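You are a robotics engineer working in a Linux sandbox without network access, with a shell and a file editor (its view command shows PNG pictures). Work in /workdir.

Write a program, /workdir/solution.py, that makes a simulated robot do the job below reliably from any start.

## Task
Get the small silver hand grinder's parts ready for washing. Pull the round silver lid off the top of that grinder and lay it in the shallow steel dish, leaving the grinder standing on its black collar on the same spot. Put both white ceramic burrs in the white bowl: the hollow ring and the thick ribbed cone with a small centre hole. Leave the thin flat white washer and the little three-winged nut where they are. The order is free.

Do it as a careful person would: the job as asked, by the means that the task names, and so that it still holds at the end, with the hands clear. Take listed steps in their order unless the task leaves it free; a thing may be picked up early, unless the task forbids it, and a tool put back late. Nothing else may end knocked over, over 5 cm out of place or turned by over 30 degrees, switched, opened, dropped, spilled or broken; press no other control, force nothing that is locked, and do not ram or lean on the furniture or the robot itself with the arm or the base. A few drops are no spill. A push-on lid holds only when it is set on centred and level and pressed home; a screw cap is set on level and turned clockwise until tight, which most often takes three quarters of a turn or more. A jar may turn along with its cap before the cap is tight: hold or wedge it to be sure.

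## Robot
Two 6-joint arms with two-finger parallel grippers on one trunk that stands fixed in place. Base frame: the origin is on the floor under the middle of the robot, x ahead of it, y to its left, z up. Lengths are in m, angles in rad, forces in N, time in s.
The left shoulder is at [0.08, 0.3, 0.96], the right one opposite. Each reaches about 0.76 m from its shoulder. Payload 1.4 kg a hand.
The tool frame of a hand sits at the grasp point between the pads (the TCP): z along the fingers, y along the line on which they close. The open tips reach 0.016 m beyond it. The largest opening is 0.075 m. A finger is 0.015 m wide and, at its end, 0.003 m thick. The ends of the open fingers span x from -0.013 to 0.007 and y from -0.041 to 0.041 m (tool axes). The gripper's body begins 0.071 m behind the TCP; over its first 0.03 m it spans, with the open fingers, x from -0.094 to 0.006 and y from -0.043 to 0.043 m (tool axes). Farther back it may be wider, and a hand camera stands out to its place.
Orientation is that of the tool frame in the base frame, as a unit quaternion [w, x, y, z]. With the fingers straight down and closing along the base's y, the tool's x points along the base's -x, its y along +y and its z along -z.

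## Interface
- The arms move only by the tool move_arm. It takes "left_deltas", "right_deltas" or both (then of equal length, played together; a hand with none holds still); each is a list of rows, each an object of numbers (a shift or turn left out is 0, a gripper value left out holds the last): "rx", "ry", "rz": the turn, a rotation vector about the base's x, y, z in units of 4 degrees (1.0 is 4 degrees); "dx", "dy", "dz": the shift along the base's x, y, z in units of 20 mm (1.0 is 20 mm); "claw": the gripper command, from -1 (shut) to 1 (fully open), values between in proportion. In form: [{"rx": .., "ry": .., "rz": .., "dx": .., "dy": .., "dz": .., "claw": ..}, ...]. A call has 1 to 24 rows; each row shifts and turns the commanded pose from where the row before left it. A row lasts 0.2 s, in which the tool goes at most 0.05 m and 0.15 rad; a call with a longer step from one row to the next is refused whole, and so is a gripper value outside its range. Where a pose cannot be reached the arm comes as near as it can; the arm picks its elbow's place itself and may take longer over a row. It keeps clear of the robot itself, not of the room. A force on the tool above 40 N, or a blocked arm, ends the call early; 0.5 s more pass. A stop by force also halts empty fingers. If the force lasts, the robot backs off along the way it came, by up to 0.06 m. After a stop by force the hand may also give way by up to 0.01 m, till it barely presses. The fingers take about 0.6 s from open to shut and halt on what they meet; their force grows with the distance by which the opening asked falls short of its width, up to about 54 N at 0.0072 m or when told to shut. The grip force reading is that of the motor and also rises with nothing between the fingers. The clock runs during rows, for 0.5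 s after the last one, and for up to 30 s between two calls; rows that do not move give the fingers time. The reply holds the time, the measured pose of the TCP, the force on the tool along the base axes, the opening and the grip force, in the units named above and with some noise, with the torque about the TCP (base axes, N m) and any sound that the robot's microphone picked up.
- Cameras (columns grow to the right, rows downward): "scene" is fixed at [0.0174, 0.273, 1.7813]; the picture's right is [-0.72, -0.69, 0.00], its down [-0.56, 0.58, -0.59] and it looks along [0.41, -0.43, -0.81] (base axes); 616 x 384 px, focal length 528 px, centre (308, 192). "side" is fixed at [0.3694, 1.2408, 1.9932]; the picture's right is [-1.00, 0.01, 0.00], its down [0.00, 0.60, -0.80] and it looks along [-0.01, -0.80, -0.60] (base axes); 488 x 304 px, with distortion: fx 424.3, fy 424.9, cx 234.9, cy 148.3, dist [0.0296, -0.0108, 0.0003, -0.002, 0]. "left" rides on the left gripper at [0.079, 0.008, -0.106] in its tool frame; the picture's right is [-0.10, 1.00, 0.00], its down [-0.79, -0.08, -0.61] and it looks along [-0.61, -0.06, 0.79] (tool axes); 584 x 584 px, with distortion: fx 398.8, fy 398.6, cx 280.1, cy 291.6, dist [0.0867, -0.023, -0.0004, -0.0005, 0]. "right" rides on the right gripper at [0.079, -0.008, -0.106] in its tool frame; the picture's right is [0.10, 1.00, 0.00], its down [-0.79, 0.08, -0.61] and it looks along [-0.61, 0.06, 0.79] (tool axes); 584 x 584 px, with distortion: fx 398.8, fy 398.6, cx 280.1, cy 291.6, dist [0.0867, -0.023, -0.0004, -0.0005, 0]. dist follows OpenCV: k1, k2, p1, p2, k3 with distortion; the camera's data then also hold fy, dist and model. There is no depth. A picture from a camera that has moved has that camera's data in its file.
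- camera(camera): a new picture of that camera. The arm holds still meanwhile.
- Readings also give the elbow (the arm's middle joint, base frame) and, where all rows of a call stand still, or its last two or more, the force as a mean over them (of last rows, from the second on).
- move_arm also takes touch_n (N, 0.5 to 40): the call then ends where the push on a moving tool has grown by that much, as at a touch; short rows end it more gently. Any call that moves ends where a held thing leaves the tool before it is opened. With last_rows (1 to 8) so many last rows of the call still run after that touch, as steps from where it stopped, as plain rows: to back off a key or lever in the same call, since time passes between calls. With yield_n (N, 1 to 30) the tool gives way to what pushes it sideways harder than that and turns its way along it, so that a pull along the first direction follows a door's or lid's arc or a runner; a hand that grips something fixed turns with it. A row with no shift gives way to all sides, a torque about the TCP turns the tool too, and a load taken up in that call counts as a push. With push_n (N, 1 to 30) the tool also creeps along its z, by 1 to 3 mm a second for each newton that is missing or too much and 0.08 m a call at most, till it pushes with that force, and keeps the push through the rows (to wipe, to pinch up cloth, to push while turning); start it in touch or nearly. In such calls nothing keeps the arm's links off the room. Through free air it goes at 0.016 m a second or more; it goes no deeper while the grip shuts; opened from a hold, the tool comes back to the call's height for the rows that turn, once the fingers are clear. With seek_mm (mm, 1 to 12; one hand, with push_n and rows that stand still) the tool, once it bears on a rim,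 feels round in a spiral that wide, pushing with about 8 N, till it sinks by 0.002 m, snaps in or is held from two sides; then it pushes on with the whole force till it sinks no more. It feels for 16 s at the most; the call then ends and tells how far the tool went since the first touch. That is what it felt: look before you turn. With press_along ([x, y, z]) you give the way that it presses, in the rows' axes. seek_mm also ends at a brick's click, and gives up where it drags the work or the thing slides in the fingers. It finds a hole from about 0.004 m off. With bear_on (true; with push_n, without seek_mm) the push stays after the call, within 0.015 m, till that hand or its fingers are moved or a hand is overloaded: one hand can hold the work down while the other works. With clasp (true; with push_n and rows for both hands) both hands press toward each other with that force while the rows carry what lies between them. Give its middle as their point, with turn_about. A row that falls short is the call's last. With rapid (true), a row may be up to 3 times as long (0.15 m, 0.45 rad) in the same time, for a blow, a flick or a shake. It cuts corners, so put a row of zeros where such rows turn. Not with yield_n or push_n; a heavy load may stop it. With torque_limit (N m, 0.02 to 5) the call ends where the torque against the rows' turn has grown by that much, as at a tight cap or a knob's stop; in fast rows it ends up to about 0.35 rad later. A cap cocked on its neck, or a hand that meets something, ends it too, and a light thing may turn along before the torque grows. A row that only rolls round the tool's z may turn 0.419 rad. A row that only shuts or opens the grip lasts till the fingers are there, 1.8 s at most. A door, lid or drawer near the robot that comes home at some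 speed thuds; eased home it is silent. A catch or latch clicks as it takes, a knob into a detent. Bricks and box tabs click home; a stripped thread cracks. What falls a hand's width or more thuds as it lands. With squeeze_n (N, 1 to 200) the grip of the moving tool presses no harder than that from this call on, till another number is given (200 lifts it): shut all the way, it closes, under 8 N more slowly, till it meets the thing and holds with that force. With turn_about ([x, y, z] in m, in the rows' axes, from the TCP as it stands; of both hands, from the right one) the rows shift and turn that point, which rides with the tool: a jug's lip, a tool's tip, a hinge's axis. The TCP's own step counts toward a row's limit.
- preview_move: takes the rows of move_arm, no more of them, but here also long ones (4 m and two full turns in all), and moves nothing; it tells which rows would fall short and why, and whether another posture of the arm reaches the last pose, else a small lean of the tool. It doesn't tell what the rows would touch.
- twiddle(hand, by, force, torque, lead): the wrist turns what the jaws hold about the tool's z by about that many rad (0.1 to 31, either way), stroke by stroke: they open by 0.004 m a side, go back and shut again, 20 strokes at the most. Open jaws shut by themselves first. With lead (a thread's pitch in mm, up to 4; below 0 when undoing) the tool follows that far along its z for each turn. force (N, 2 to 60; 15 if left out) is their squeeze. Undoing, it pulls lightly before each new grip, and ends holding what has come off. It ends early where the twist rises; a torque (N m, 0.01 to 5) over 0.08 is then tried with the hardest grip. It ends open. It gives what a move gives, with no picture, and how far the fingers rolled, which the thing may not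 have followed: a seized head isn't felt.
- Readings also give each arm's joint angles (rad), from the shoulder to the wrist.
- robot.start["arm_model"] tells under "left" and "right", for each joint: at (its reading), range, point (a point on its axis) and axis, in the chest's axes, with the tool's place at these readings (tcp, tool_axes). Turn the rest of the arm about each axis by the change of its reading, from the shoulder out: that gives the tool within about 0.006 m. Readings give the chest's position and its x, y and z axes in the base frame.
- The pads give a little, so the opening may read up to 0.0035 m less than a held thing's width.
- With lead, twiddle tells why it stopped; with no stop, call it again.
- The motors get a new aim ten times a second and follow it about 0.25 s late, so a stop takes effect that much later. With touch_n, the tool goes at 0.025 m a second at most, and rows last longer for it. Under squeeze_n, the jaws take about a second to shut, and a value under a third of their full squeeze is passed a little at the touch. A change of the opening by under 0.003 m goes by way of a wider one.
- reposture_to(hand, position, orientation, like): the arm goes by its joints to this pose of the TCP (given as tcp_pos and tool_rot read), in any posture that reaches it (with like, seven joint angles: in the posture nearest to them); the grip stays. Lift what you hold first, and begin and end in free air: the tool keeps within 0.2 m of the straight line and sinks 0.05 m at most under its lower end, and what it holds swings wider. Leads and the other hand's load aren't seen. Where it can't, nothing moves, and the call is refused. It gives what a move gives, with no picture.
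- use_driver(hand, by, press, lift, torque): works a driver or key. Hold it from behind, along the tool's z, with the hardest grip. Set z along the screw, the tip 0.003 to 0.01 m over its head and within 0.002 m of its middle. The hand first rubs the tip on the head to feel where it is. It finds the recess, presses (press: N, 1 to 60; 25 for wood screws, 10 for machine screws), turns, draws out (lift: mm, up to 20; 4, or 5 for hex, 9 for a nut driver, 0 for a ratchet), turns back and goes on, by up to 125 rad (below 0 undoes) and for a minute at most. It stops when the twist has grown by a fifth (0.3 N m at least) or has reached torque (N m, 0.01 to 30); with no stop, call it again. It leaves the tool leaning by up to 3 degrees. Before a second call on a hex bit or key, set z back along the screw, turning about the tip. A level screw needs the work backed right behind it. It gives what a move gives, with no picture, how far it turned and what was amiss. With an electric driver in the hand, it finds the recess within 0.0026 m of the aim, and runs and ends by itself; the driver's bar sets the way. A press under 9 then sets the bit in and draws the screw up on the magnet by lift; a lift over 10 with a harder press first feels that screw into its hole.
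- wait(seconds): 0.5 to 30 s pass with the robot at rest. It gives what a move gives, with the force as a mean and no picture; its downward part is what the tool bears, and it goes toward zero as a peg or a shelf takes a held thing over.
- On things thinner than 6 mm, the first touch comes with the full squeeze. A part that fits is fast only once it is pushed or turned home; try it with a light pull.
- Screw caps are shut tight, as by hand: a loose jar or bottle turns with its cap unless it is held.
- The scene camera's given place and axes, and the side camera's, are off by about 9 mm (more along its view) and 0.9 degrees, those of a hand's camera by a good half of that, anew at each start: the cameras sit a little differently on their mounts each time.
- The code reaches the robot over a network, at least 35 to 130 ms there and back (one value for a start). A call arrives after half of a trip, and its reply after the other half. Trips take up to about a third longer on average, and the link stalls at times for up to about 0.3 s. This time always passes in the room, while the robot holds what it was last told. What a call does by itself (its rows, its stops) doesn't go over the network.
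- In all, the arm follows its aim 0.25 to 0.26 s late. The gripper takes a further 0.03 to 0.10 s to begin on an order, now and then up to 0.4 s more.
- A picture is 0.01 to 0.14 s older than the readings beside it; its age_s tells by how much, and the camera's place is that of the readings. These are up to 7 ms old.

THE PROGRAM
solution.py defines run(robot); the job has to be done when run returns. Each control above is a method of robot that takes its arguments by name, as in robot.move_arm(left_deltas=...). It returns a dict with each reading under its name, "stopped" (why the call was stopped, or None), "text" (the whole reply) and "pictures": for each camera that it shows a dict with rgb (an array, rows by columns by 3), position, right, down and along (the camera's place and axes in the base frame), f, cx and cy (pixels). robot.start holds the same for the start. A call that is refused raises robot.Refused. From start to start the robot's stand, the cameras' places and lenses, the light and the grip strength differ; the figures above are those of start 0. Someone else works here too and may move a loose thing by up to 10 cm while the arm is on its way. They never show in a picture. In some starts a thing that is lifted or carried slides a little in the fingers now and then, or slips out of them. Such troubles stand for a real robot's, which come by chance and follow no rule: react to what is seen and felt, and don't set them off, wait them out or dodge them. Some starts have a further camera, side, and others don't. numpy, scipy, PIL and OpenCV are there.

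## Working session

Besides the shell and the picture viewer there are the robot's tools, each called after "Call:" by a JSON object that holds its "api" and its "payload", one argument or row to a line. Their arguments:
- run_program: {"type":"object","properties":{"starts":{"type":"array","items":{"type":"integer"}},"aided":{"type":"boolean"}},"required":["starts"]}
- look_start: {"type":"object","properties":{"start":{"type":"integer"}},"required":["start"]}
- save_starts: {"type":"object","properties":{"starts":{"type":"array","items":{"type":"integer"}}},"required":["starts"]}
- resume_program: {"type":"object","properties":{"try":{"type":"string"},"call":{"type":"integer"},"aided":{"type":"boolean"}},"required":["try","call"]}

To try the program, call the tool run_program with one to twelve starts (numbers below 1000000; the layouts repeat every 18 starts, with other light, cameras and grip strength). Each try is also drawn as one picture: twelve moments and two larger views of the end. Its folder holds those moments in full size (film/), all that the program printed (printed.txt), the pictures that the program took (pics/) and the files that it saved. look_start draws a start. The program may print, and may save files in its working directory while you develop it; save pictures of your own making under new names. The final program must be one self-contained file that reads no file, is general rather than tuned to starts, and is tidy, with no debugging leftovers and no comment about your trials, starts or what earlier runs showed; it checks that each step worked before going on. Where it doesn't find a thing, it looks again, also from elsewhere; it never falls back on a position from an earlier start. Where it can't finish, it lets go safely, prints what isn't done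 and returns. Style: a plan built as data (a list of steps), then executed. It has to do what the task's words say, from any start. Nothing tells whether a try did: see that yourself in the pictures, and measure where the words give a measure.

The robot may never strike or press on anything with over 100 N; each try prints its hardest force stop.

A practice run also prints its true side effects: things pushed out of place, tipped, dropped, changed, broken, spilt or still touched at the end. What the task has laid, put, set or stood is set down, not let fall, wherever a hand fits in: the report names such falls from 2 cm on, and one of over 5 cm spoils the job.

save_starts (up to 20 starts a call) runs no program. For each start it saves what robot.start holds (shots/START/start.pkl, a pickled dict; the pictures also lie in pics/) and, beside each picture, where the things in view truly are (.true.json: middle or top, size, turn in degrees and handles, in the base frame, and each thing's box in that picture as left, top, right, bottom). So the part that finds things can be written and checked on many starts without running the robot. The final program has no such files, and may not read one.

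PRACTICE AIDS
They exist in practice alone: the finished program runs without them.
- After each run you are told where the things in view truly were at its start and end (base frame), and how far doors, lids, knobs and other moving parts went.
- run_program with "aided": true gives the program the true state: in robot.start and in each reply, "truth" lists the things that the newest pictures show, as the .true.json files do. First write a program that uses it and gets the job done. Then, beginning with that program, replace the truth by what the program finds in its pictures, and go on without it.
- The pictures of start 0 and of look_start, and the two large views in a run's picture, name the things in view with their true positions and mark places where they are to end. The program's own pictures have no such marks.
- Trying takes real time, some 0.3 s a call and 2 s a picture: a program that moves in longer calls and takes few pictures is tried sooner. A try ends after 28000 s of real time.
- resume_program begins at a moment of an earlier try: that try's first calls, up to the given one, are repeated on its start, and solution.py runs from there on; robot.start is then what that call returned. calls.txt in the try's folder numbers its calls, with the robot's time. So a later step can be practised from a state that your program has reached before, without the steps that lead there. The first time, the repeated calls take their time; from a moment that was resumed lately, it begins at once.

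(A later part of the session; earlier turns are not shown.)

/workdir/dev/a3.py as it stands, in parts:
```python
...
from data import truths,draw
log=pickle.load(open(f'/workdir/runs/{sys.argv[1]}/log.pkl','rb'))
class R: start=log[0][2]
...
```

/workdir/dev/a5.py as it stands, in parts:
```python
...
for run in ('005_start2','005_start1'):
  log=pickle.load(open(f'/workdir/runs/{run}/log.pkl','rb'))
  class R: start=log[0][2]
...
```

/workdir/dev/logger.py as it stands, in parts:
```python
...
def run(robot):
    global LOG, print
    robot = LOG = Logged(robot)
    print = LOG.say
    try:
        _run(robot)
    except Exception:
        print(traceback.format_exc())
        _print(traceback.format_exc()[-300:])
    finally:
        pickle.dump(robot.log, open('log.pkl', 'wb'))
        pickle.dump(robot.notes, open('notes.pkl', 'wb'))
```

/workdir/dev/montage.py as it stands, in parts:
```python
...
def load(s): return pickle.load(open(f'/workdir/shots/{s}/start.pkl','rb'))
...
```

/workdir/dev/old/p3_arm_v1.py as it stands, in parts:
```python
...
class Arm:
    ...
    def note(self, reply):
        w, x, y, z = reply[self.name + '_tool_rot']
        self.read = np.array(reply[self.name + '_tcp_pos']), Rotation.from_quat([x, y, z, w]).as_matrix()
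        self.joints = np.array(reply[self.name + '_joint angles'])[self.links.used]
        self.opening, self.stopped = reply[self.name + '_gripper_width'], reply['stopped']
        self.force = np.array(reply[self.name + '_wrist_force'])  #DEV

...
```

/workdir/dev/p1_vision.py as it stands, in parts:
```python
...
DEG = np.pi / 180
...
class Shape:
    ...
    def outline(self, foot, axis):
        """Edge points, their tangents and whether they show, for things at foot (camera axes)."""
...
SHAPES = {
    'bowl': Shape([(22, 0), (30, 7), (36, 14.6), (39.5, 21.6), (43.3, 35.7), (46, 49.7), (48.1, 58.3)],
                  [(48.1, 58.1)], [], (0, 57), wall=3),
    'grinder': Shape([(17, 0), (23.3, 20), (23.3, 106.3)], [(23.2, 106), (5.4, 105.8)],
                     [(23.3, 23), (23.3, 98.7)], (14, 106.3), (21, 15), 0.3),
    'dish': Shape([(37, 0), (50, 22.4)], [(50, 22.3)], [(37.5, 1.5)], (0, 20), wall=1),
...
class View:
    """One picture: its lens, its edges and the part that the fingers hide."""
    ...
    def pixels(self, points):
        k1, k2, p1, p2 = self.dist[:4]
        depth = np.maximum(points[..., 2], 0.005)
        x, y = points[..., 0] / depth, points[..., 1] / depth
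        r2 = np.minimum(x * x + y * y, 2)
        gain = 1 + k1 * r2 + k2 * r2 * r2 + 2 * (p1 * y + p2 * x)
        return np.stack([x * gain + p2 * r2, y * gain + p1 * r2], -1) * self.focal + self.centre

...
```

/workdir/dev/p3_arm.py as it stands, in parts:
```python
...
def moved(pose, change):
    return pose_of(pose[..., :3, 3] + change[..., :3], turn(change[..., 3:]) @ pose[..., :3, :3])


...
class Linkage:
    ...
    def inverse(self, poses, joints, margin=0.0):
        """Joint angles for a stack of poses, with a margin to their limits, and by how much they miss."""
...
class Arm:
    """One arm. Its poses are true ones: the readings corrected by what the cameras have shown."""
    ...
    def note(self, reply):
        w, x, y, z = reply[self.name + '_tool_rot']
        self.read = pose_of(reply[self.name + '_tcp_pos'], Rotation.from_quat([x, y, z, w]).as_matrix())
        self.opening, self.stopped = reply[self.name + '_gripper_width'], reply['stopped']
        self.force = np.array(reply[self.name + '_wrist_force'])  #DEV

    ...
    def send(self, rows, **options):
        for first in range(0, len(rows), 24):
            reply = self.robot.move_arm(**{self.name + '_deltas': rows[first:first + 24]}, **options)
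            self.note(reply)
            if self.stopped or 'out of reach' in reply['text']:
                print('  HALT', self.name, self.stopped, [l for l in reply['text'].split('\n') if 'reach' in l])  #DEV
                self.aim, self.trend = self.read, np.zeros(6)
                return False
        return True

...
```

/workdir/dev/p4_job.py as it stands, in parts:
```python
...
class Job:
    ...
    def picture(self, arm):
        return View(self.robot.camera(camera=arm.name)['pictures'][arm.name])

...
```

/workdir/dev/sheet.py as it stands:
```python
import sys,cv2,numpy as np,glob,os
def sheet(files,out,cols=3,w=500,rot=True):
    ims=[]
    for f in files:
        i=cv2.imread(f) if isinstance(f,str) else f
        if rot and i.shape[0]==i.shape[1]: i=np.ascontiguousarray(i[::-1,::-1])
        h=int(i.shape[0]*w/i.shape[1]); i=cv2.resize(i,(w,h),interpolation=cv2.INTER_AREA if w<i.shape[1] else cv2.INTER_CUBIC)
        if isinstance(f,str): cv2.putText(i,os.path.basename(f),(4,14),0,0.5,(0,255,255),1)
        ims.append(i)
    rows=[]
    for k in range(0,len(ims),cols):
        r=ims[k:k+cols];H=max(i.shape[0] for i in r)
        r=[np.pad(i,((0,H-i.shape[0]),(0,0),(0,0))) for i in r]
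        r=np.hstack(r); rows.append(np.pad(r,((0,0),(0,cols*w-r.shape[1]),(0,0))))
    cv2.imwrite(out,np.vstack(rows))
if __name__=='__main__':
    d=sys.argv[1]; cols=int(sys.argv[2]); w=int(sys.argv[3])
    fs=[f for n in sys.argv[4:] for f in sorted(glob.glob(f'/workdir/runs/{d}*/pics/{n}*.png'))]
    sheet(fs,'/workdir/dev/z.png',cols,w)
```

```bash
cd /workdir/runs; for s in 0 1 2; do echo == $s; grep -v '^ *File\|^    \|Trace' 008_start$s/trace.txt | cut -c1-190; done
```

```text
== 0
  0 STEP find the things
  1    move l 2.4 1.4 -1.1 0.1 0.1 0.0 F [-5.4  1.5 -6.4] w 0.075
  6 look l 1.0 -0.7 11.5 -2.1 -4.7 -0.0 | ring 0.89/3* (1 5) cone 0.87/1* (1 5) grin 0.77/0* (2 5) wash 0.64/1* (0 7) bowl 0.63/3* (3 1) t9
  7    move r 1.0 -0.6 -1.2 -0.2 0.2 -0.2 F [-0.9 -0.3 -0.8] w 0.075
 12 look r 4.1 0.2 -6.9 -1.2 2.4 -3.1 | cone 0.92/1 (-0 4) bowl 0.85/0 (0 1) grin 0.73/0 (1 4) dish 0.83/1* (4 3) t15
 12 STEP put the ring burr in the bowl
 12   goal ring [0.497 0.135 0.92 ] yaw -21 pitch 22
 12    travel left 0.002 0.0 0.034
 13    move l -5.6 -0.1 2.7 -0.0 0.6 -0.4 F [-5.8  2.3 -0.9] w 0.075
 15 look l -3.4 -3.0 4.2 -2.8 -4.2 1.0 | ring 0.89/1 (-2 5) wash 0.84/1 (-1 10) cone 0.64/1 (-0 6) bowl 0.50/3 (0 3) t17
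 16    move l 0.2 -0.8 -1.6 -0.2 0.1 0.4 F [-0.6 -0.9  2.1] w 0.058
 17 look l -3.6 -3.9 4.0 -2.9 -4.3 1.1 | ring 0.86/0 (-2 5) wash 0.80/1 (-0 12) bowl 0.34/2 (1 4) t19
 18    move l -0.3 0.4 0.4 -0.1 -0.4 -0.0 F [-0.1 -0.5  1.8] w 0.058
 18   miss [-0.4  0.3  0.4]
 20   grasp ring 0.0375
 21    move l 1.0 0.3 2.3 0.4 0.1 -0.3 F [-9.4  3.4 -3.4] w 0.0375
 22    move l -0.3 0.9 0.7 -0.1 0.0 -0.0 F [ 1.2  0.  -1.6] w 0.0375
 22   goal bowl [0.429 0.035 0.937] yaw -36 pitch 22
 22    travel left 0.002 0.0 0.019
 23    move l -0.2 -0.4 1.6 -0.2 -0.2 -0.1 F [ 0.2  0.6 -2.5] w 0.0375
 24 look l -2.1 -9.0 1.6 -3.9 -4.0 0.6 | wash 0.82/1 (2 8) cone 0.82/1 (0 6) grin 0.74/0 (3 6) dish 0.60/4 (5 4) bowl 0.73/22 (0 5) t22
 25    move l -2.1 1.1 -5.3 0.2 0.4 0.2 F [-0.8  1.1  0.5] w 0.0375
 26 look l -3.5 -8.4 2.9 -3.8 -3.7 0.5 | wash 0.73/1 (2 10) bowl 0.71/1 (1 6) cone 0.73/1 (1 8) dish 0.55/14 (5 3) t23
 27    move l -0.5 -0.7 -1.1 0.1 0.2 0.2 F [-2.   1.4 -1.8] w 0.0375
 27   miss [-0.  -0.9 -1.1]
 30    move l 1.7 -1.6 3.9 -0.4 -0.5 -0.0 F [-5.3  3.8 -5. ] w 0.0453
 31 look l -3.8 -6.7 3.6 -3.8 -3.6 0.6 | grin 0.89/0 (4 8) cone 0.86/0 (1 9) wash 0.82/0 (2 11) bowl 0.56/1 (1 7) dish 0.63/11 (5 3) t25
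 31 STEP put the cone burr in the bowl
 31   goal cone [0.539 0.06  0.921] yaw -21 pitch 28
 31    travel left 0.002 0.02 0.022
 32    move l -1.0 0.4 9.5 -0.5 -0.8 -0.2 F [ 1.5 -1.6  2.1] w 0.0453
 34 look l -3.3 -3.6 4.5 -3.4 -4.0 -0.1 | wash 0.89/1 (2 9) cone 0.88/1 (1 7) grin 0.82/1 (3 7) bowl 0.35/2 (1 7) t27
 35    move l 0.3 -1.5 -4.0 0.1 -0.0 -0.3 F [-2.9  1.5  0. ] w 0.0484
 36 look l -3.9 -1.2 4.1 -3.5 -3.7 -0.0 | cone 0.93/2 (1 7) wash 0.80/1 (2 8) bowl 0.39/3 (1 7) t29
 37    move l -0.4 -0.2 -1.8 0.3 0.4 0.1 F [-2.6  1.9 -0.1] w 0.0484
 37   miss [-0.3 -0.3 -1.8]
 39   grasp cone 0.0267
 40    move l -3.0 1.9 -6.7 0.9 1.5 -0.1 F [10.1 -4.7  1.6] w 0.027
 41    move l -0.7 2.7 -0.6 -0.1 -0.1 -0.3 F [-4.1  2.2 -4.6] w 0.0267
 41   goal bowl [0.431 0.037 0.941] yaw -35 pitch 30
 41    travel left 0.002 0.02 0.026
 42    move l -1.0 2.9 -5.9 0.2 0.6 0.5 F [-1.6  2.  -5. ] w 0.0267
 43 look l -12.6 -0.3 -10.6 -2.0 -1.5 -0.2 | wash 0.80/11 (2 7) dish 0.77/2 (2 2) bowl 0.65/6 (0 5) t33
 44    move l 0.2 -2.1 5.8 -0.0 0.0 -0.1 F [-3.1  1.9 -0.7] w 0.0267
 45 look l -1.4 -8.6 -2.0 -3.8 -5.2 -0.6 | wash 0.81/34 (2 7) t34
<run_path>.Trouble: the bowl is not to be seen

== 1
  0 STEP find the things
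  1    move l 1.4 0.1 0.0 -0.0 -0.3 0.1 F [-5.9  1.1 -6.8] w 0.075
  6 look l -1.0 0.5 -2.8 -0.1 3.2 -0.2 | cone 0.89/1* (-3 -7) ring 0.87/0* (-1 -6) grin 0.77/0* (-6 -8) cup 0.79/3* (-13 -5) bowl 0.72/0* (-4 -5) wash 0.63/1* t9
  7    move r 0.4 -0.7 -0.1 0.0 0.1 -0.1 F [-2.7 -1.7 -3.8] w 0.075
 12 look r -3.0 -0.1 0.9 -2.1 -0.7 1.9 | bowl 0.84/1 (-0 -4) cone 0.81/1 (0 -6) cup 0.61/2 (-8 -4) grin 0.56/0 (-3 -6) dish 0.69/1* (-6 -4) t15
 12 STEP put the ring burr in the bowl
 12   goal ring [0.599 0.126 0.92 ] yaw -24 pitch 28
 12    travel left 0.002 0.0 0.033
 13    move l -1.0 1.7 4.5 -0.1 -0.3 -0.1 F [-10.3   3.9  -5.4] w 0.075
 15 look l 1.2 -0.7 -8.4 0.2 3.4 0.2 | wash 0.88/1 (-2 -5) ring 0.85/0 (1 -4) cone 0.59/0 (-1 -5) bowl 0.52/2 (-1 -2) t17
 16    move l -2.5 -1.0 -1.7 0.2 0.5 -0.2 F [-5.9  1.8 -1. ] w 0.058
 17 look l 0.4 -0.1 -8.4 0.2 3.6 0.3 | ring 0.83/0 (0 -5) wash 0.76/1 (-3 -5) bowl 0.41/1 (-2 -2) cone 0.32/0 (-2 -5) t19
 18    move l 1.9 -0.6 0.5 -0.1 -0.3 0.2 F [-1.  -0.3  0.5] w 0.058
 18   miss [1.9 0.2 0.5]
 20   grasp ring 0.0373
 21    move l -2.5 0.9 -0.5 -0.1 0.1 -0.1 F [-6.8  2.2 -2.6] w 0.0373
 22   HALT left stopped in row 6 (left hand): the held thing left the tool; the commanded pose is now the measured one []
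 22    move l 1.5 -0.8 -1.3 0.2 0.3 -0.1 F [-0.8  0.3 -1.1] w 0.0195
<run_path>.Trouble: the left arm was stopped: stopped in row 6 (left hand): the held thing left the tool; the commanded pose is now the measured one

== 2
  0 STEP find the things
  1    move l 0.7 1.4 0.2 -0.0 0.1 -0.1 F [-5.8  2.2 -6.5] w 0.0749
  6 look l -0.0 -0.3 7.0 0.2 -2.5 -0.1 | ring 0.89/1* (5 14) cone 0.85/0* (8 16) bowl 0.73/0* (11 9) wash 0.69/1* grin 0.65/0* (14 16) dish 0.58/1* (20 12) t9
  7    move r -0.4 0.2 0.0 -0.1 0.1 -0.4 F [-3.5 -0.6 -3. ] w 0.0749
 12 look r 3.8 4.9 -2.4 -2.4 1.8 -0.5 | cone 0.86/2 (-3 2) dish 0.81/1 (0 4) bowl 0.79/1 (-2 1) grin 0.65/0 (-2 3) cup 0.67/15* (362 602) t14
 12 STEP put the ring burr in the bowl
 12   goal ring [0.545 0.133 0.92 ] yaw -19 pitch 22
 12    travel left 0.002 0.0 0.031
 13    move l -3.5 -2.8 2.6 -0.4 -0.1 0.1 F [0.  0.7 1.2] w 0.0749
 15 look l -0.4 -2.3 0.2 -0.6 -1.8 -2.7 | ring 0.89/1 (-2 -1) wash 0.83/0 (-3 3) bowl 0.49/3 (-2 0) t16
 16    move l 1.0 1.7 -1.9 -0.1 0.4 -0.0 F [-2.   1.   0.4] w 0.0581
 17 look l -0.4 -1.9 0.6 -0.8 -1.6 -2.7 | ring 0.85/0 (-2 -1) wash 0.84/1 (-3 2) bowl 0.32/1 (-2 0) t18
 18    move l 0.4 -0.1 0.6 0.0 -0.1 -0.1 F [0.5 0.6 2.3] w 0.0581
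 18   miss [0.4 0.1 0.6]
 20   grasp ring 0.0373
 21    move l 0.8 -0.1 0.8 0.1 0.1 0.0 F [-9.5  2.7 -3.3] w 0.0373
 22    move l 0.7 0.5 -1.8 0.0 0.1 0.0 F [-0.8  0.5 -2.4] w 0.0373
 22   goal bowl [0.477 0.03  0.937] yaw -33 pitch 18
 22    travel left 0.002 0.0 0.018
 23    move l -1.3 -0.1 -0.1 0.0 -0.1 0.2 F [-3.9  3.6 -3.6] w 0.0373
 24 look l -2.2 -3.3 -1.7 -1.2 -1.9 -3.2 | cone 0.82/1 (-2 1) bowl 0.64/0 (-2 1) grin 0.68/12 (-2 2) dish 0.61/7 (-2 1) t21
 25    move l -1.1 -0.2 3.4 -0.1 0.0 -0.3 F [ 0.2 -1.9  1.1] w 0.0373
 26 look l -2.5 -3.2 -1.2 -1.2 -1.6 -3.1 | cone 0.83/1 (-2 3) bowl 0.64/1 (-2 2) dish 0.42/8 (-1 1) t23
 27    move l 0.2 0.7 -0.2 -0.2 -0.2 0.1 F [ 2.4 -2.9  2. ] w 0.0373
 27   miss [-0.2  0.7 -0.2]
 30    move l 1.5 -0.3 -1.1 0.2 0.0 0.0 F [ 4.4 -3.5  2.3] w 0.0452
 31 look l -2.2 -3.0 -0.6 -1.2 -1.3 -3.1 | grin 0.71/1 (-1 3) bowl 0.62/0 (-2 3) cone 0.61/0 (-2 3) dish 0.64/5 (-1 0) t25
 31 STEP put the cone burr in the bowl
 31   goal cone [0.587 0.058 0.919] yaw -73 pitch 46
 31    travel left 0.002 0.02 0.019
 32    move l -1.2 1.4 5.3 0.3 -0.2 0.1 F [ 3.2 -0.4  0.6] w 0.0452
 34 look l -3.1 -2.4 4.3 -0.5 -4.0 -2.5 | cone 0.93/2 (-3 3) wash 0.80/0 (-3 5) grin 0.66/0 (-2 3) bowl 0.65/4 (-2 3) t28
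 35    move l 1.3 -2.0 -0.2 -0.0 -0.0 -0.2 F [ 6.4 -0.9  1.4] w 0.0482
 36 look l -2.4 -0.1 3.7 -0.4 -3.8 -2.6 | cone 0.92/1 (-3 2) wash 0.80/1 (-4 4) grin 0.58/0 (-2 2) bowl 0.41/1 (-2 2) t29
 37    move l -1.4 0.9 1.0 -0.3 0.2 0.1 F [-0.1  0.3  1.4] w 0.0482
 37   miss [-1.3 -1.1  1. ]
 39   grasp cone 0.0267
 40    move l 1.1 -0.3 3.5 -0.1 -0.4 -0.0 F [ 2.6 -0.1  1.6] w 0.0267
 41    move l 3.4 -0.7 4.1 0.1 -1.4 0.4 F [ 3.9 -1.1  0.8] w 0.0267
 41   goal bowl [0.474 0.034 0.941] yaw -33 pitch 34
 41    travel left 0.002 0.02 0.024
 42    move l -2.6 1.4 -2.3 -0.4 0.5 -0.6 F [ 4.3 -2.2  0.9] w 0.0267
 43 look l -1.9 -2.6 2.6 -0.4 -1.9 -3.4 | bowl 0.82/1 (-2 2) wash 0.73/1 (-4 3) dish 0.73/1 (-3 0) grin 0.56/2 (-3 2) t35
 44    move l -2.3 0.7 0.7 0.1 0.4 0.0 F [-1.1  1.5  0.6] w 0.0267
 45 look l -1.6 -1.9 2.8 -0.3 -1.7 -3.5 | bowl 0.88/0 (-3 2) wash 0.77/1 (-4 2) dish 0.76/1 (-3 0) grin 0.41/1 (-3 2) t36
 46    move l 0.3 -0.7 1.4 0.1 -0.3 0.4 F [-3.9  3.1 -1.6] w 0.0267
 46   miss [ 0.6 -0.5  1.4]
 49    move l -2.2 2.7 -4.3 0.5 0.8 -0.0 F [ 0.2 -0.1 -1.3] w 0.0347
 50 look l -2.1 -2.4 2.6 -0.2 -1.7 -3.6 | bowl 0.82/0 (-2 2) wash 0.75/0 (-4 2) dish 0.71/0 (-3 0) grin 0.56/0 (-3 1) t37
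 50 STEP hold the grinder
 50   pull plan 3960 0.012728961240532176 (np.float64(0.014626327836633202), array([ 0.5168, -0.0886,  0.8997]), np.float64(-85.0), np.float64(-100.0), np.float64(180.0), np.float64(45.0), 0
 50   goal grinder [ 0.576 -0.059  0.958] yaw -85 pitch 65
 50    travel left 0.002 0.02 0.032
 51    move l 0.3 -1.7 4.2 0.3 -0.6 0.3 F [ 5.7 -1.9  1.4] w 0.0347
 53 look l -6.6 -2.0 5.5 -1.0 -4.8 -2.1 | grin 0.80/1 (-3 1) dish 0.65/1 (-4 0) bowl 0.38/2 (-3 1) t42
 54    move l 1.4 -0.1 9.1 -0.5 -0.8 -0.2 F [ 4.3 -0.7  2.2] w 0.0627
 55 look l -3.3 0.2 9.8 -1.1 -5.2 -1.6 | grin 0.67/5 (-3 -0) dish 0.64/25 (-5 -1) t43
 56    move l 0.8 -0.1 6.4 -0.8 -1.2 0.1 F [-2.4  1.   1.2] w 0.0627
 56   miss [0.2 0.8 6.4]
 57    move l -1.0 0.6 -9.9 1.0 1.5 0.2 F [12.7 -3.7  1.9] w 0.0627
 57   pull plan 3505 0.01180160120822811 (np.float64(0.01437850461350254), array([ 0.5273, -0.0803,  0.8995]), np.float64(-80.0), np.float64(-95.0), np.float64(180.0), np.float64(57.0), 0.5)
 57   goal grinder [ 0.576 -0.061  0.958] yaw -80 pitch 65
 57    travel left 0.002 0.0 0.025
 58    move l -1.8 0.5 -8.9 0.0 1.2 -0.5 F [ 6.6 -0.5 -1.5] w 0.0627
 60 look l -3.3 0.2 9.8 -1.1 -5.2 -1.6 |  t49
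<run_path>.Trouble: the grinder is not to be seen
```

View /workdir/runs/008_start2/film.png

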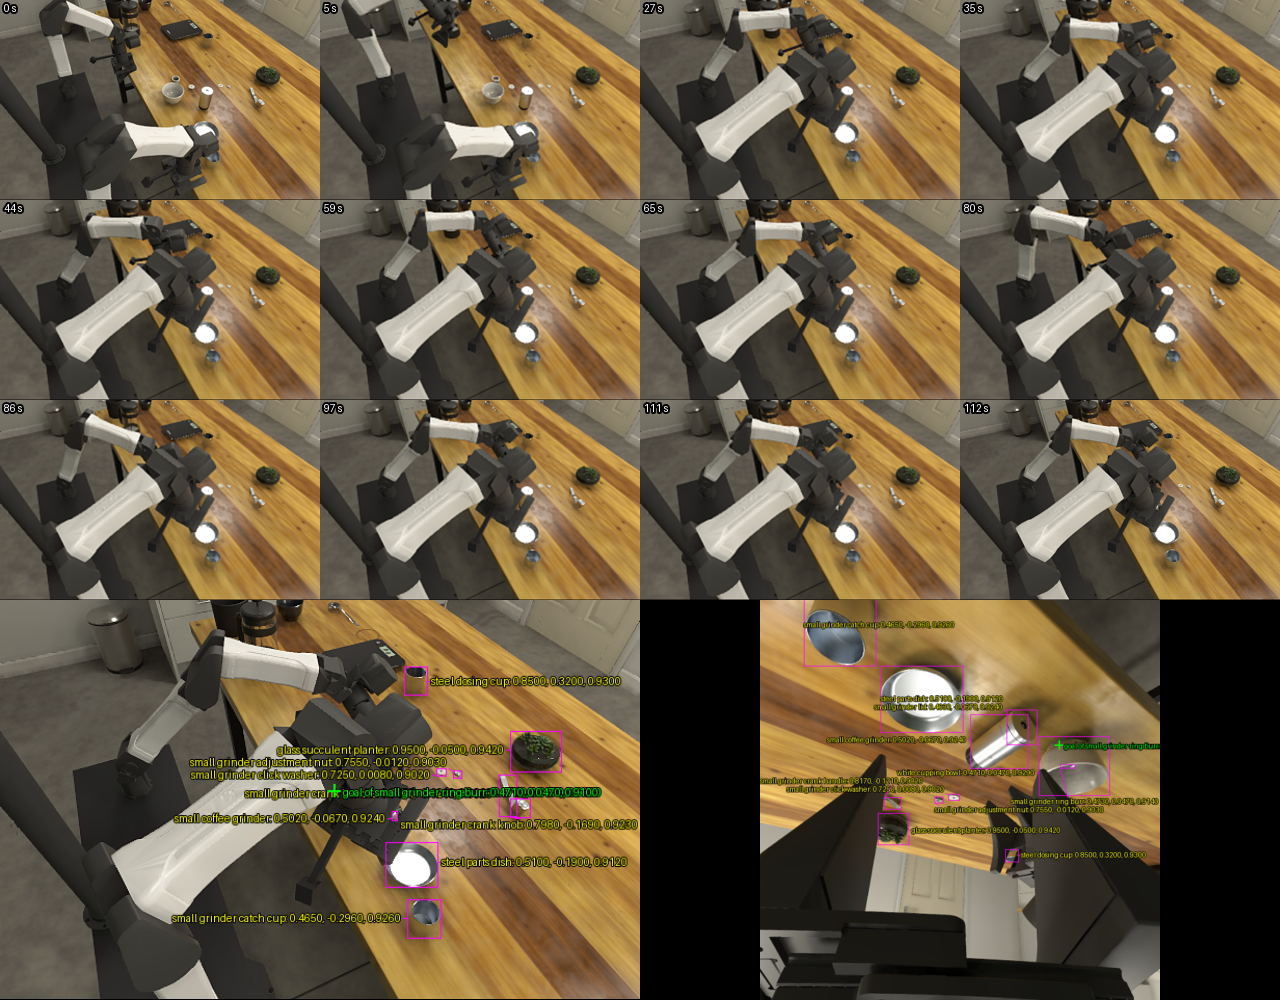

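```bash
cd /workdir/dev; cat > a1.py <<'E'
import sys,pickle
from p3_arm import *
np.set_printoptions(precision=1,suppress=True,linewidth=220,formatter={'float':lambda x:'%4.0f'%x})
log=pickle.load(open(f'/workdir/runs/{sys.argv[1]}/log.pkl','rb'))
class R: start=log[0][2]
a=Arm(R,sys.argv[2]);J=lambda r:np.array(r[a.name+'_joint angles'])[a.links.used];pq=J(R.start)
lo=int(sys.argv[3]) if len(sys.argv)>3 else 0
for i,(n,kw,r) in enumerate(log):
    if n=='move_arm' and a.name+'_deltas' in kw:
        rows=kw[a.name+'_deltas'];aims=[a.aim]
        for row in rows: aims.append(moved(aims[-1],np.array([row.get(k,0) for k in ('dx','dy','dz','rx','ry','rz')])*np.repeat([0.02,4*DEG],3)))
        a.aim=aims[-1];a.note(r)
        if r['stopped']: a.aim=a.read
        Q=a.links.inverse(np.array(aims+[a.read]),a.SLANT)[0];q=J(r)
        if i>=lo and len(rows)>1: print('%3d %2d'%(i,len(rows)),'last',np.clip((Q[-2]-Q[-4])*1e3,-99,99),'lag',(Q[-2]-q)*1e3,'dq',np.clip((q-pq)*1e3,-99,99),'ik-q',(Q[-1]-q)*1e3,'q3 %.2f'%q[2],a.read[:3,3]*1e3)
        pq=q
E
python3 a1.py 008_start2 left; python3 a1.py 008_start0 left 30; python3 sheet.py 008_start2 3 400 053 055 060 045 047 050
```

```text
  1 13 last [  22   19  -58   -6  -32  -57] lag [   8    6   -5   -9    0    5] dq [  99  -99  -99   99  -99  -99] ik-q [  -1   -0   -1    1   -1    1] q3 1.26 [ 361  231 1120]
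 13  9 last [   9   99  -99   57   13   36] lag [   4   27  -33   13   10    1] dq [  99   99  -99  -99   99   99] ik-q [   1    0   -1    0   -0   -0] q3 0.73 [ 520  144  982]
 16  7 last [   2   12    4  -17    4    2] lag [   7   19   -5   -3   13    3] dq [   7   69   44  -99   17    9] ik-q [   1    1   -3    1    1   -1] q3 0.78 [ 538  137  941]
 18  4 last [   3   11    9  -23    4    2] lag [   6   15    4   -8   12    7] dq [   9   34   24  -65   12    2] ik-q [   0   -1    3   -3    1    1] q3 0.80 [ 547  131  920]
 21  3 last [  -0    8  -38   30    0   -0] lag [   4    4   -4   -0    6    7] dq [   0   24  -96   73   -1    0] ik-q [  -1    4   -8    5    1   -0] q3 0.72 [ 548  131  930]
 22  7 last [   0  -16  -14   31    0    0] lag [   5  -26    6   -6    6    8] dq [   0  -92  -56   99    0    0] ik-q [  -1   -2    3   -3    0   -0] q3 0.66 [ 523  140  985]
 23  7 last [  40   -1  -26   23   -4    3] lag [   5  -12  -16    6   -2    5] dq [  99  -99   99   63  -16    1] ik-q [   0    1   -0   -0    1    1] q3 0.77 [ 442   55 1003]
 25  8 last [  -1   35  -41    7    0   -0] lag [  -3    6    0   -7    1    1] dq [  -6   99  -99   13   -2   -5] ik-q [   0    1   -3    2    0    1] q3 0.56 [ 472   39  966]
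 27  5 last [  -1    4   27  -29    1   -0] lag [  -2    1   -1   -4    6    1] dq [  -3  -23   99  -99    4    0] ik-q [  -1    1    0   -0    1    1] q3 0.71 [ 480   36  938]
 30  7 last [  -0  -35   16   19   -0   -0] lag [  -0  -14    5    9    3    3] dq [  -1  -99   14   99    2   -3] ik-q [   0    2   -3    2   -1    1] q3 0.74 [ 446   59 1003]
 32 10 last [  -0  -64   99  -99   -0   -0] lag [  -0  -10   19  -23   -8    3] dq [ -99   99   18  -99  -99  -99] ik-q [  -0    0   -1   -1   -2    0] q3 0.76 [ 573  110  974]
 35  8 last [   7   27  -28   11   -1    8] lag [   3    0    6   -5   -5    7] dq [  52   99  -99   -9   -7   58] ik-q [  -1    4  -10    6   -1   -1] q3 0.61 [ 585   75  932]
 37  5 last [   8    9    1  -16    5   10] lag [   5   12    6   -8    8    6] dq [  30   17   35  -78   11   42] ik-q [  -1    0   -1    0    1    2] q3 0.65 [ 587   58  917]
 40  3 last [   0   15  -53   38    0    0] lag [   5  -15   38  -25    7    8] dq [   0   29  -99   82    0    0] ik-q [  -0    3   -4    2    1    1] q3 0.50 [ 588   57  928]
 41  6 last [ -18  -18  -25   42   -8  -21] lag [  -4  -20    2    5  -13   -7] dq [ -70  -99   99   56  -19  -73] ik-q [  -0    4   -6    4   -0   -2] q3 0.64 [ 574  100  974]
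 42 13 last [  37  -13   10   23   63   86] lag [   8  -16    6    8   11    9] dq [  99  -99   99  -99   99   99] ik-q [   0   -1   -1   -1   -0   -1] q3 1.37 [ 441   57  993]
 44  7 last [   2   14    4  -23    7    2] lag [   7   10    8  -15   10    5] dq [  12   73   32  -99   44   20] ik-q [  -0    2   -1   -0   -3   -3] q3 1.40 [ 462   45  960]
 46  5 last [   0   17  -11  -17    1    0] lag [   4    9   -9  -15    4    2] dq [   5   65   -9  -69   10    5] ik-q [   0   -0    0   -1    1    1] q3 1.39 [ 476   35  940]
 49  7 last [   0  -25  -11   27    0    0] lag [   6  -12   -9    5    7    7] dq [  -1  -99   26   99   -2   -4] ik-q [  -1    1   -1    1   -0    2] q3 1.42 [ 443   57  994]
 51 12 last [  -0  -36   99  -99   -0   -0] lag [  -5   -8   10  -12  -10   -2] dq [ -99   99  -99  -99  -99  -99] ik-q [  -0    0   -0   -1    3    1] q3 0.87 [ 573    5  989]
 54  7 last [   9   63  -99   49    1    8] lag [   3   -0   37  -18    2    2] dq [  56   99  -99   99    7   45] ik-q [  -1    6  -11    5   -2   -0] q3 0.42 [ 582  -35  972]
 56  6 last [   9   16  -11  -14    6   11] lag [   5   59  -97   47    8    3] dq [  43   60  -37  -63   22   49] ik-q [   0  -10   20  -13    2    3] q3 0.38 [ 581  -61  954]
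 57  6 last [ -22  -14  -16   42  -14  -30] lag [  -3   -8   -3    1  -11   -3] dq [ -99  -99   99   66  -55  -99] ik-q [   0   -1    3   -3   -1    2] q3 0.64 [ 574    1  972]
 58  2 last [  18  -99   99  -99   71   99] lag [   5  -18   -0  -13    9    7] dq [  10  -99   99  -99   52   99] ik-q [  -0    2   -2   -1   -1    2] q3 0.93 [ 566    2  968]
 30  7 last [  -0  -11  -26   36   -0   -0] lag [  -3  -17   -5    3   -1   -4] dq [  -2  -92  -99   99    0   -3] ik-q [  -0   -3    5   -3   -2   -0] q3 1.06 [ 413   60 1003]
 32  6 last [  -0  -37   99  -99   -0   -0] lag [  -3    7   10   -7    5    4] dq [ -99   99  -99  -40   64   99] ik-q [  -1    3   -4    4   -0   -1] q3 0.73 [ 511   78  988]
 35  8 last [   0   22  -12   -7    0    3] lag [   0   25  -29    8    6    8] dq [   5   99  -32  -85    0   16] ik-q [  -1   -4    7   -4    0   -1] q3 0.71 [ 531   64  934]
 37  4 last [   0   24  -21   -4    1    1] lag [   1   14  -14   -4    6    7] dq [   0   80  -71   -5    5    5] ik-q [   1    0    0   -0    2   -0] q3 0.64 [ 542   58  915]
 40  3 last [  -0   16  -55   39   -0   -0] lag [  -1  -12    8   -7   -0    2] dq [   0   54  -99   99    0   -2] ik-q [  -1    4   -5    3   -1   -0] q3 0.52 [ 542   59  918]
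 41  6 last [   2  -20  -20   40    1    2] lag [   5  -10  -36   17    5   10] dq [   3  -99   99   66   -2    0] ik-q [   0   -1    2   -2    1   -1] q3 0.65 [ 508   74  979]
 42  9 last [  -0   -1    7   -6   -0   -0] lag [   8   -8  -41   17   -2   -2] dq [  99  -99   99  -99  -72  -99] ik-q [  -1   -1    2   -2   -2   -2] q3 1.39 [ 405   61  991]
 44  6 last [  -1   16   -5  -22   -0   -2] lag [   1    7   -8   -8   -1   -2] dq [  -2   82  -49  -89   -3  -10] ik-q [   0    1   -1   -0   -0   -0] q3 1.34 [ 433   42  979]
```

View /workdir/dev/z.png

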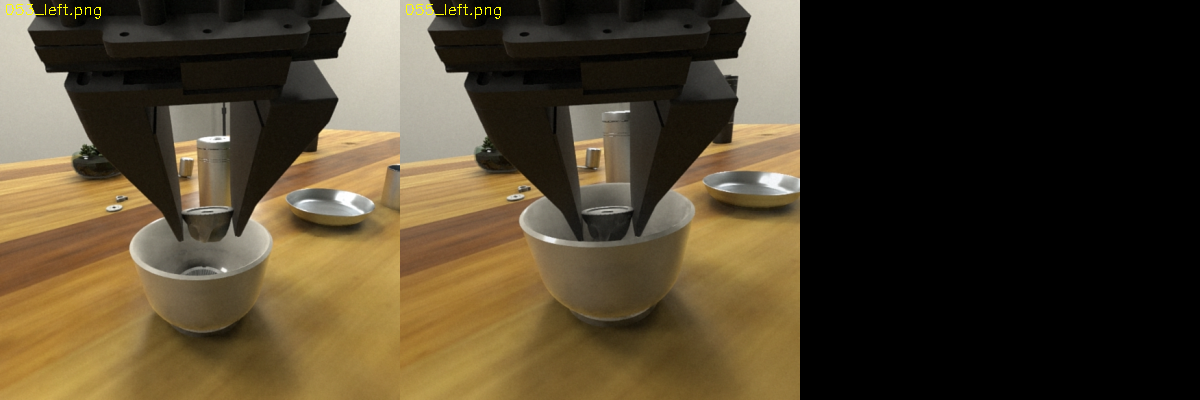

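```bash
cd /workdir/dev; cat > show.py <<'E'
import sys,pickle
from p4_job import *
from sheet import sheet
def load(run):
    d=f'/workdir/runs/{run}/';return pickle.load(open(d+'log.pkl','rb')),{n['i']:n for n in pickle.load(open(d+'notes.pkl','rb'))}
def pic(log,notes,i,k=1):
    name,p=list(log[i][2]['pictures'].items())[0];v=View(p);im=cv2.resize(v.rgb[...,::-1],None,fx=k,fy=k).copy()
    for n,(foot,axis,cov,note) in notes.get(i,{'fits':{}})['fits'].items():
        P,T,sh=SHAPES[n].outline(foot,axis)
        for u in v.pixels(P)[sh]: cv2.circle(im,tuple(np.round((u+.5)*k-.5).astype(int)),2,(0,255,0),-1)
    if im.shape[0]==im.shape[1]: im=np.ascontiguousarray(im[::-1,::-1])
    cv2.putText(im,f'{i} {name}',(5,22),0,0.8,(0,255,255),2)
    return im
if __name__=='__main__':
    cols,w=int(sys.argv[1]),int(sys.argv[2]);ims=[]
    for a in sys.argv[3:]:
        if 'start' in a: log,notes=load(a)
        else: ims.append(pic(log,notes,int(a)))
    sheet(ims,'z.png',cols,w,rot=False)
E
python3 show.py 3 500 008_start0 43 45 31 008_start2 53 55 60
```

```text
(no output)
```

View /workdir/dev/z.png

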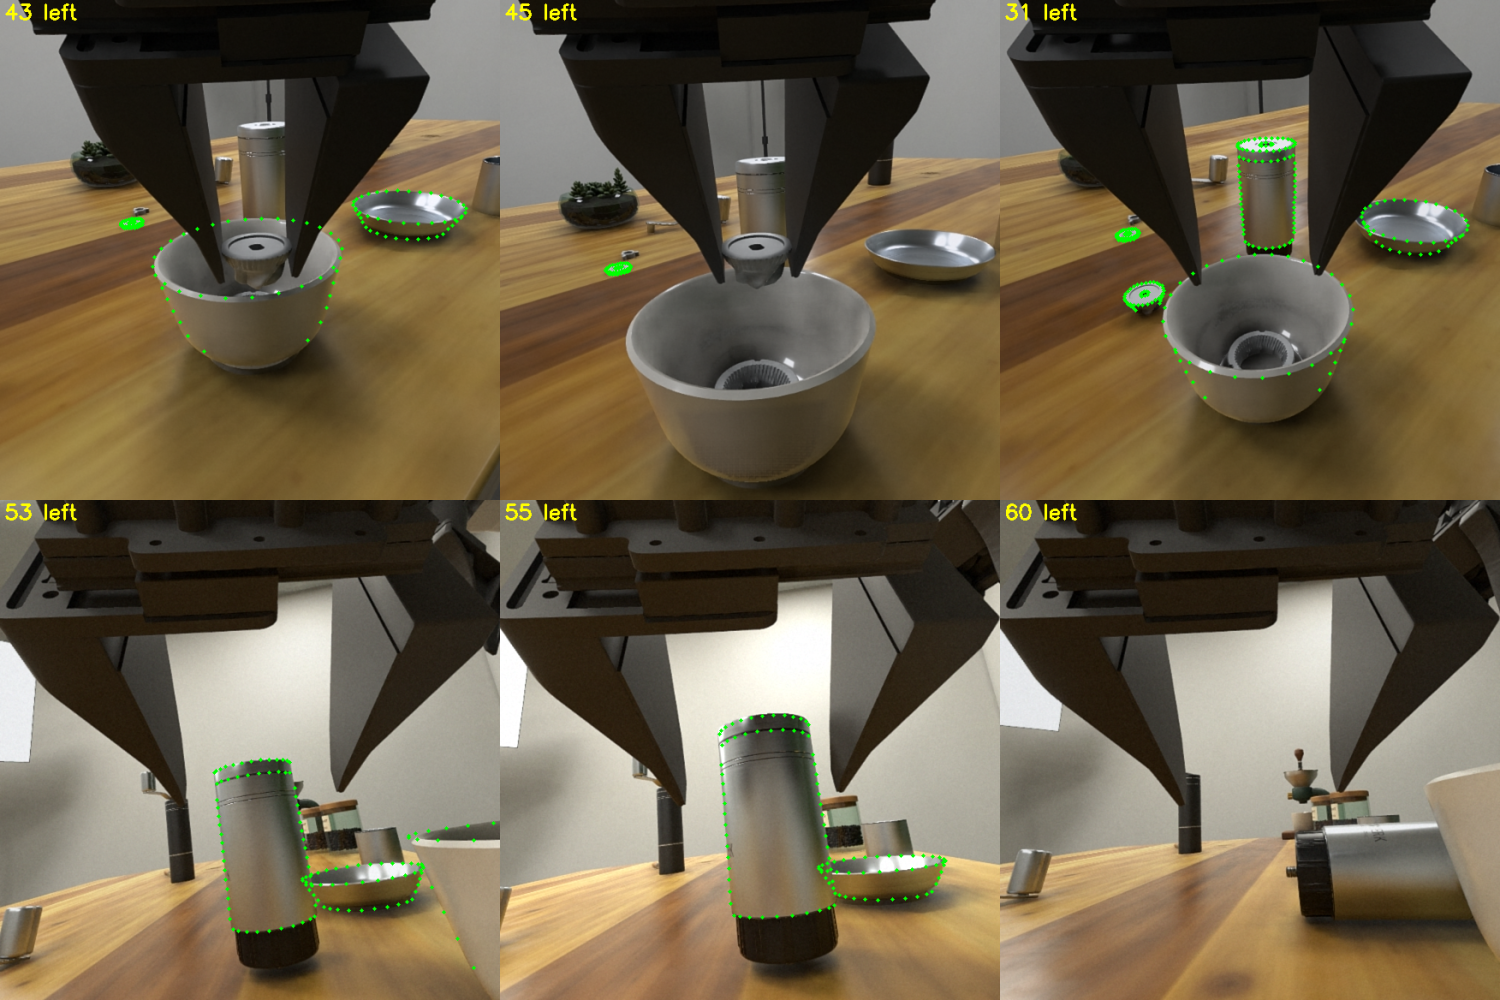

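```bash
cd /workdir/dev; python3 - <<'E'
from show import *
log,notes=load('008_start2')
def crop(i,x0,y0,x1,y1):
    im=pic(log,{},i)[y0:y1,x0:x1].astype(float)
    return np.uint8(255*(im/255)**0.55)
ims=[crop(55,240,440,440,584),crop(60,320,360,520,504),crop(53,240,440,440,584)]
log,notes=load('008_start0')
ims+=[pic(log,{},45)[290:584,130:460],pic(log,{},31)[260:554,130:460],pic(log,{},43)[200:494,130:460]]
sheet(ims,'z.png',3,520,rot=False)
for t in load('008_start2')[0][60][2]['truth']: 
    if 'grinder' in t['name']: print(t)
E
```

```text
{'name': 'small coffee grinder', 'centre': [0.502, -0.067, 0.924], 'size': [0.047, 0.047, 0.076], 'yaw': 90.0, 'tilt': 90, 'foot_top_z': [0.895, 0.952]}
{'name': 'small grinder cone burr', 'centre': [0.474, 0.046, 0.915], 'size': [0.028, 0.028, 0.016], 'yaw': 149.0, 'tilt': 0, 'foot_top_z': [0.907, 0.923]}
{'name': 'small grinder ring burr', 'centre': [0.473, 0.047, 0.914], 'size': [0.038, 0.038, 0.015], 'yaw': 91.0, 'tilt': 0, 'foot_top_z': [0.907, 0.922]}
{'name': 'small grinder shaft', 'centre': [0.517, -0.067, 0.924], 'moves': 'turns', 'axis': [1.0, 0.0, 0.0], 'pivot': [0.556, -0.067, 0.924], 'now': 1.5, 'shut_open': [0.0, 360.0]}
{'name': 'small grinder lid', 'centre': [0.463, -0.067, 0.924], 'size': [0.047, 0.047, 0.013], 'yaw': 90.0, 'tilt': 90, 'foot_top_z': [0.895, 0.952]}
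{'name': 'small grinder click washer', 'centre': [0.725, 0.008, 0.902], 'size': [0.023, 0.023, 0.003], 'yaw': 105.0, 'tilt': 0, 'foot_top_z': [0.9, 0.903]}
{'name': 'small grinder adjustment nut', 'centre': [0.755, -0.012, 0.903], 'size': [0.018, 0.021, 0.006], 'yaw': 130.0, 'tilt': 0, 'foot_top_z': [0.9, 0.906]}
{'name': 'small grinder catch cup', 'centre': [0.465, -0.296, 0.926], 'size': [0.047, 0.047, 0.052], 'yaw': 90.0, 'tilt': 0, 'foot_top_z': [0.9, 0.952]}
{'name': 'small grinder crank handle', 'centre': [0.817, -0.121, 0.902], 'size': [0.111, 0.017, 0.022], 'yaw': -112.0, 'tilt': 11, 'foot_top_z': [0.88, 0.924]}
{'name': 'small grinder crank knob', 'centre': [0.798, -0.169, 0.923], 'handles': [[0.798, -0.169, 0.924]], 'moves': 'turns', 'axis': [-0.07, -0.18, 0.98], 'pivot': [0.799, -0.165, 0.904], 'now': -0.0, 'shut_open': [0.0, 360.0]}
```

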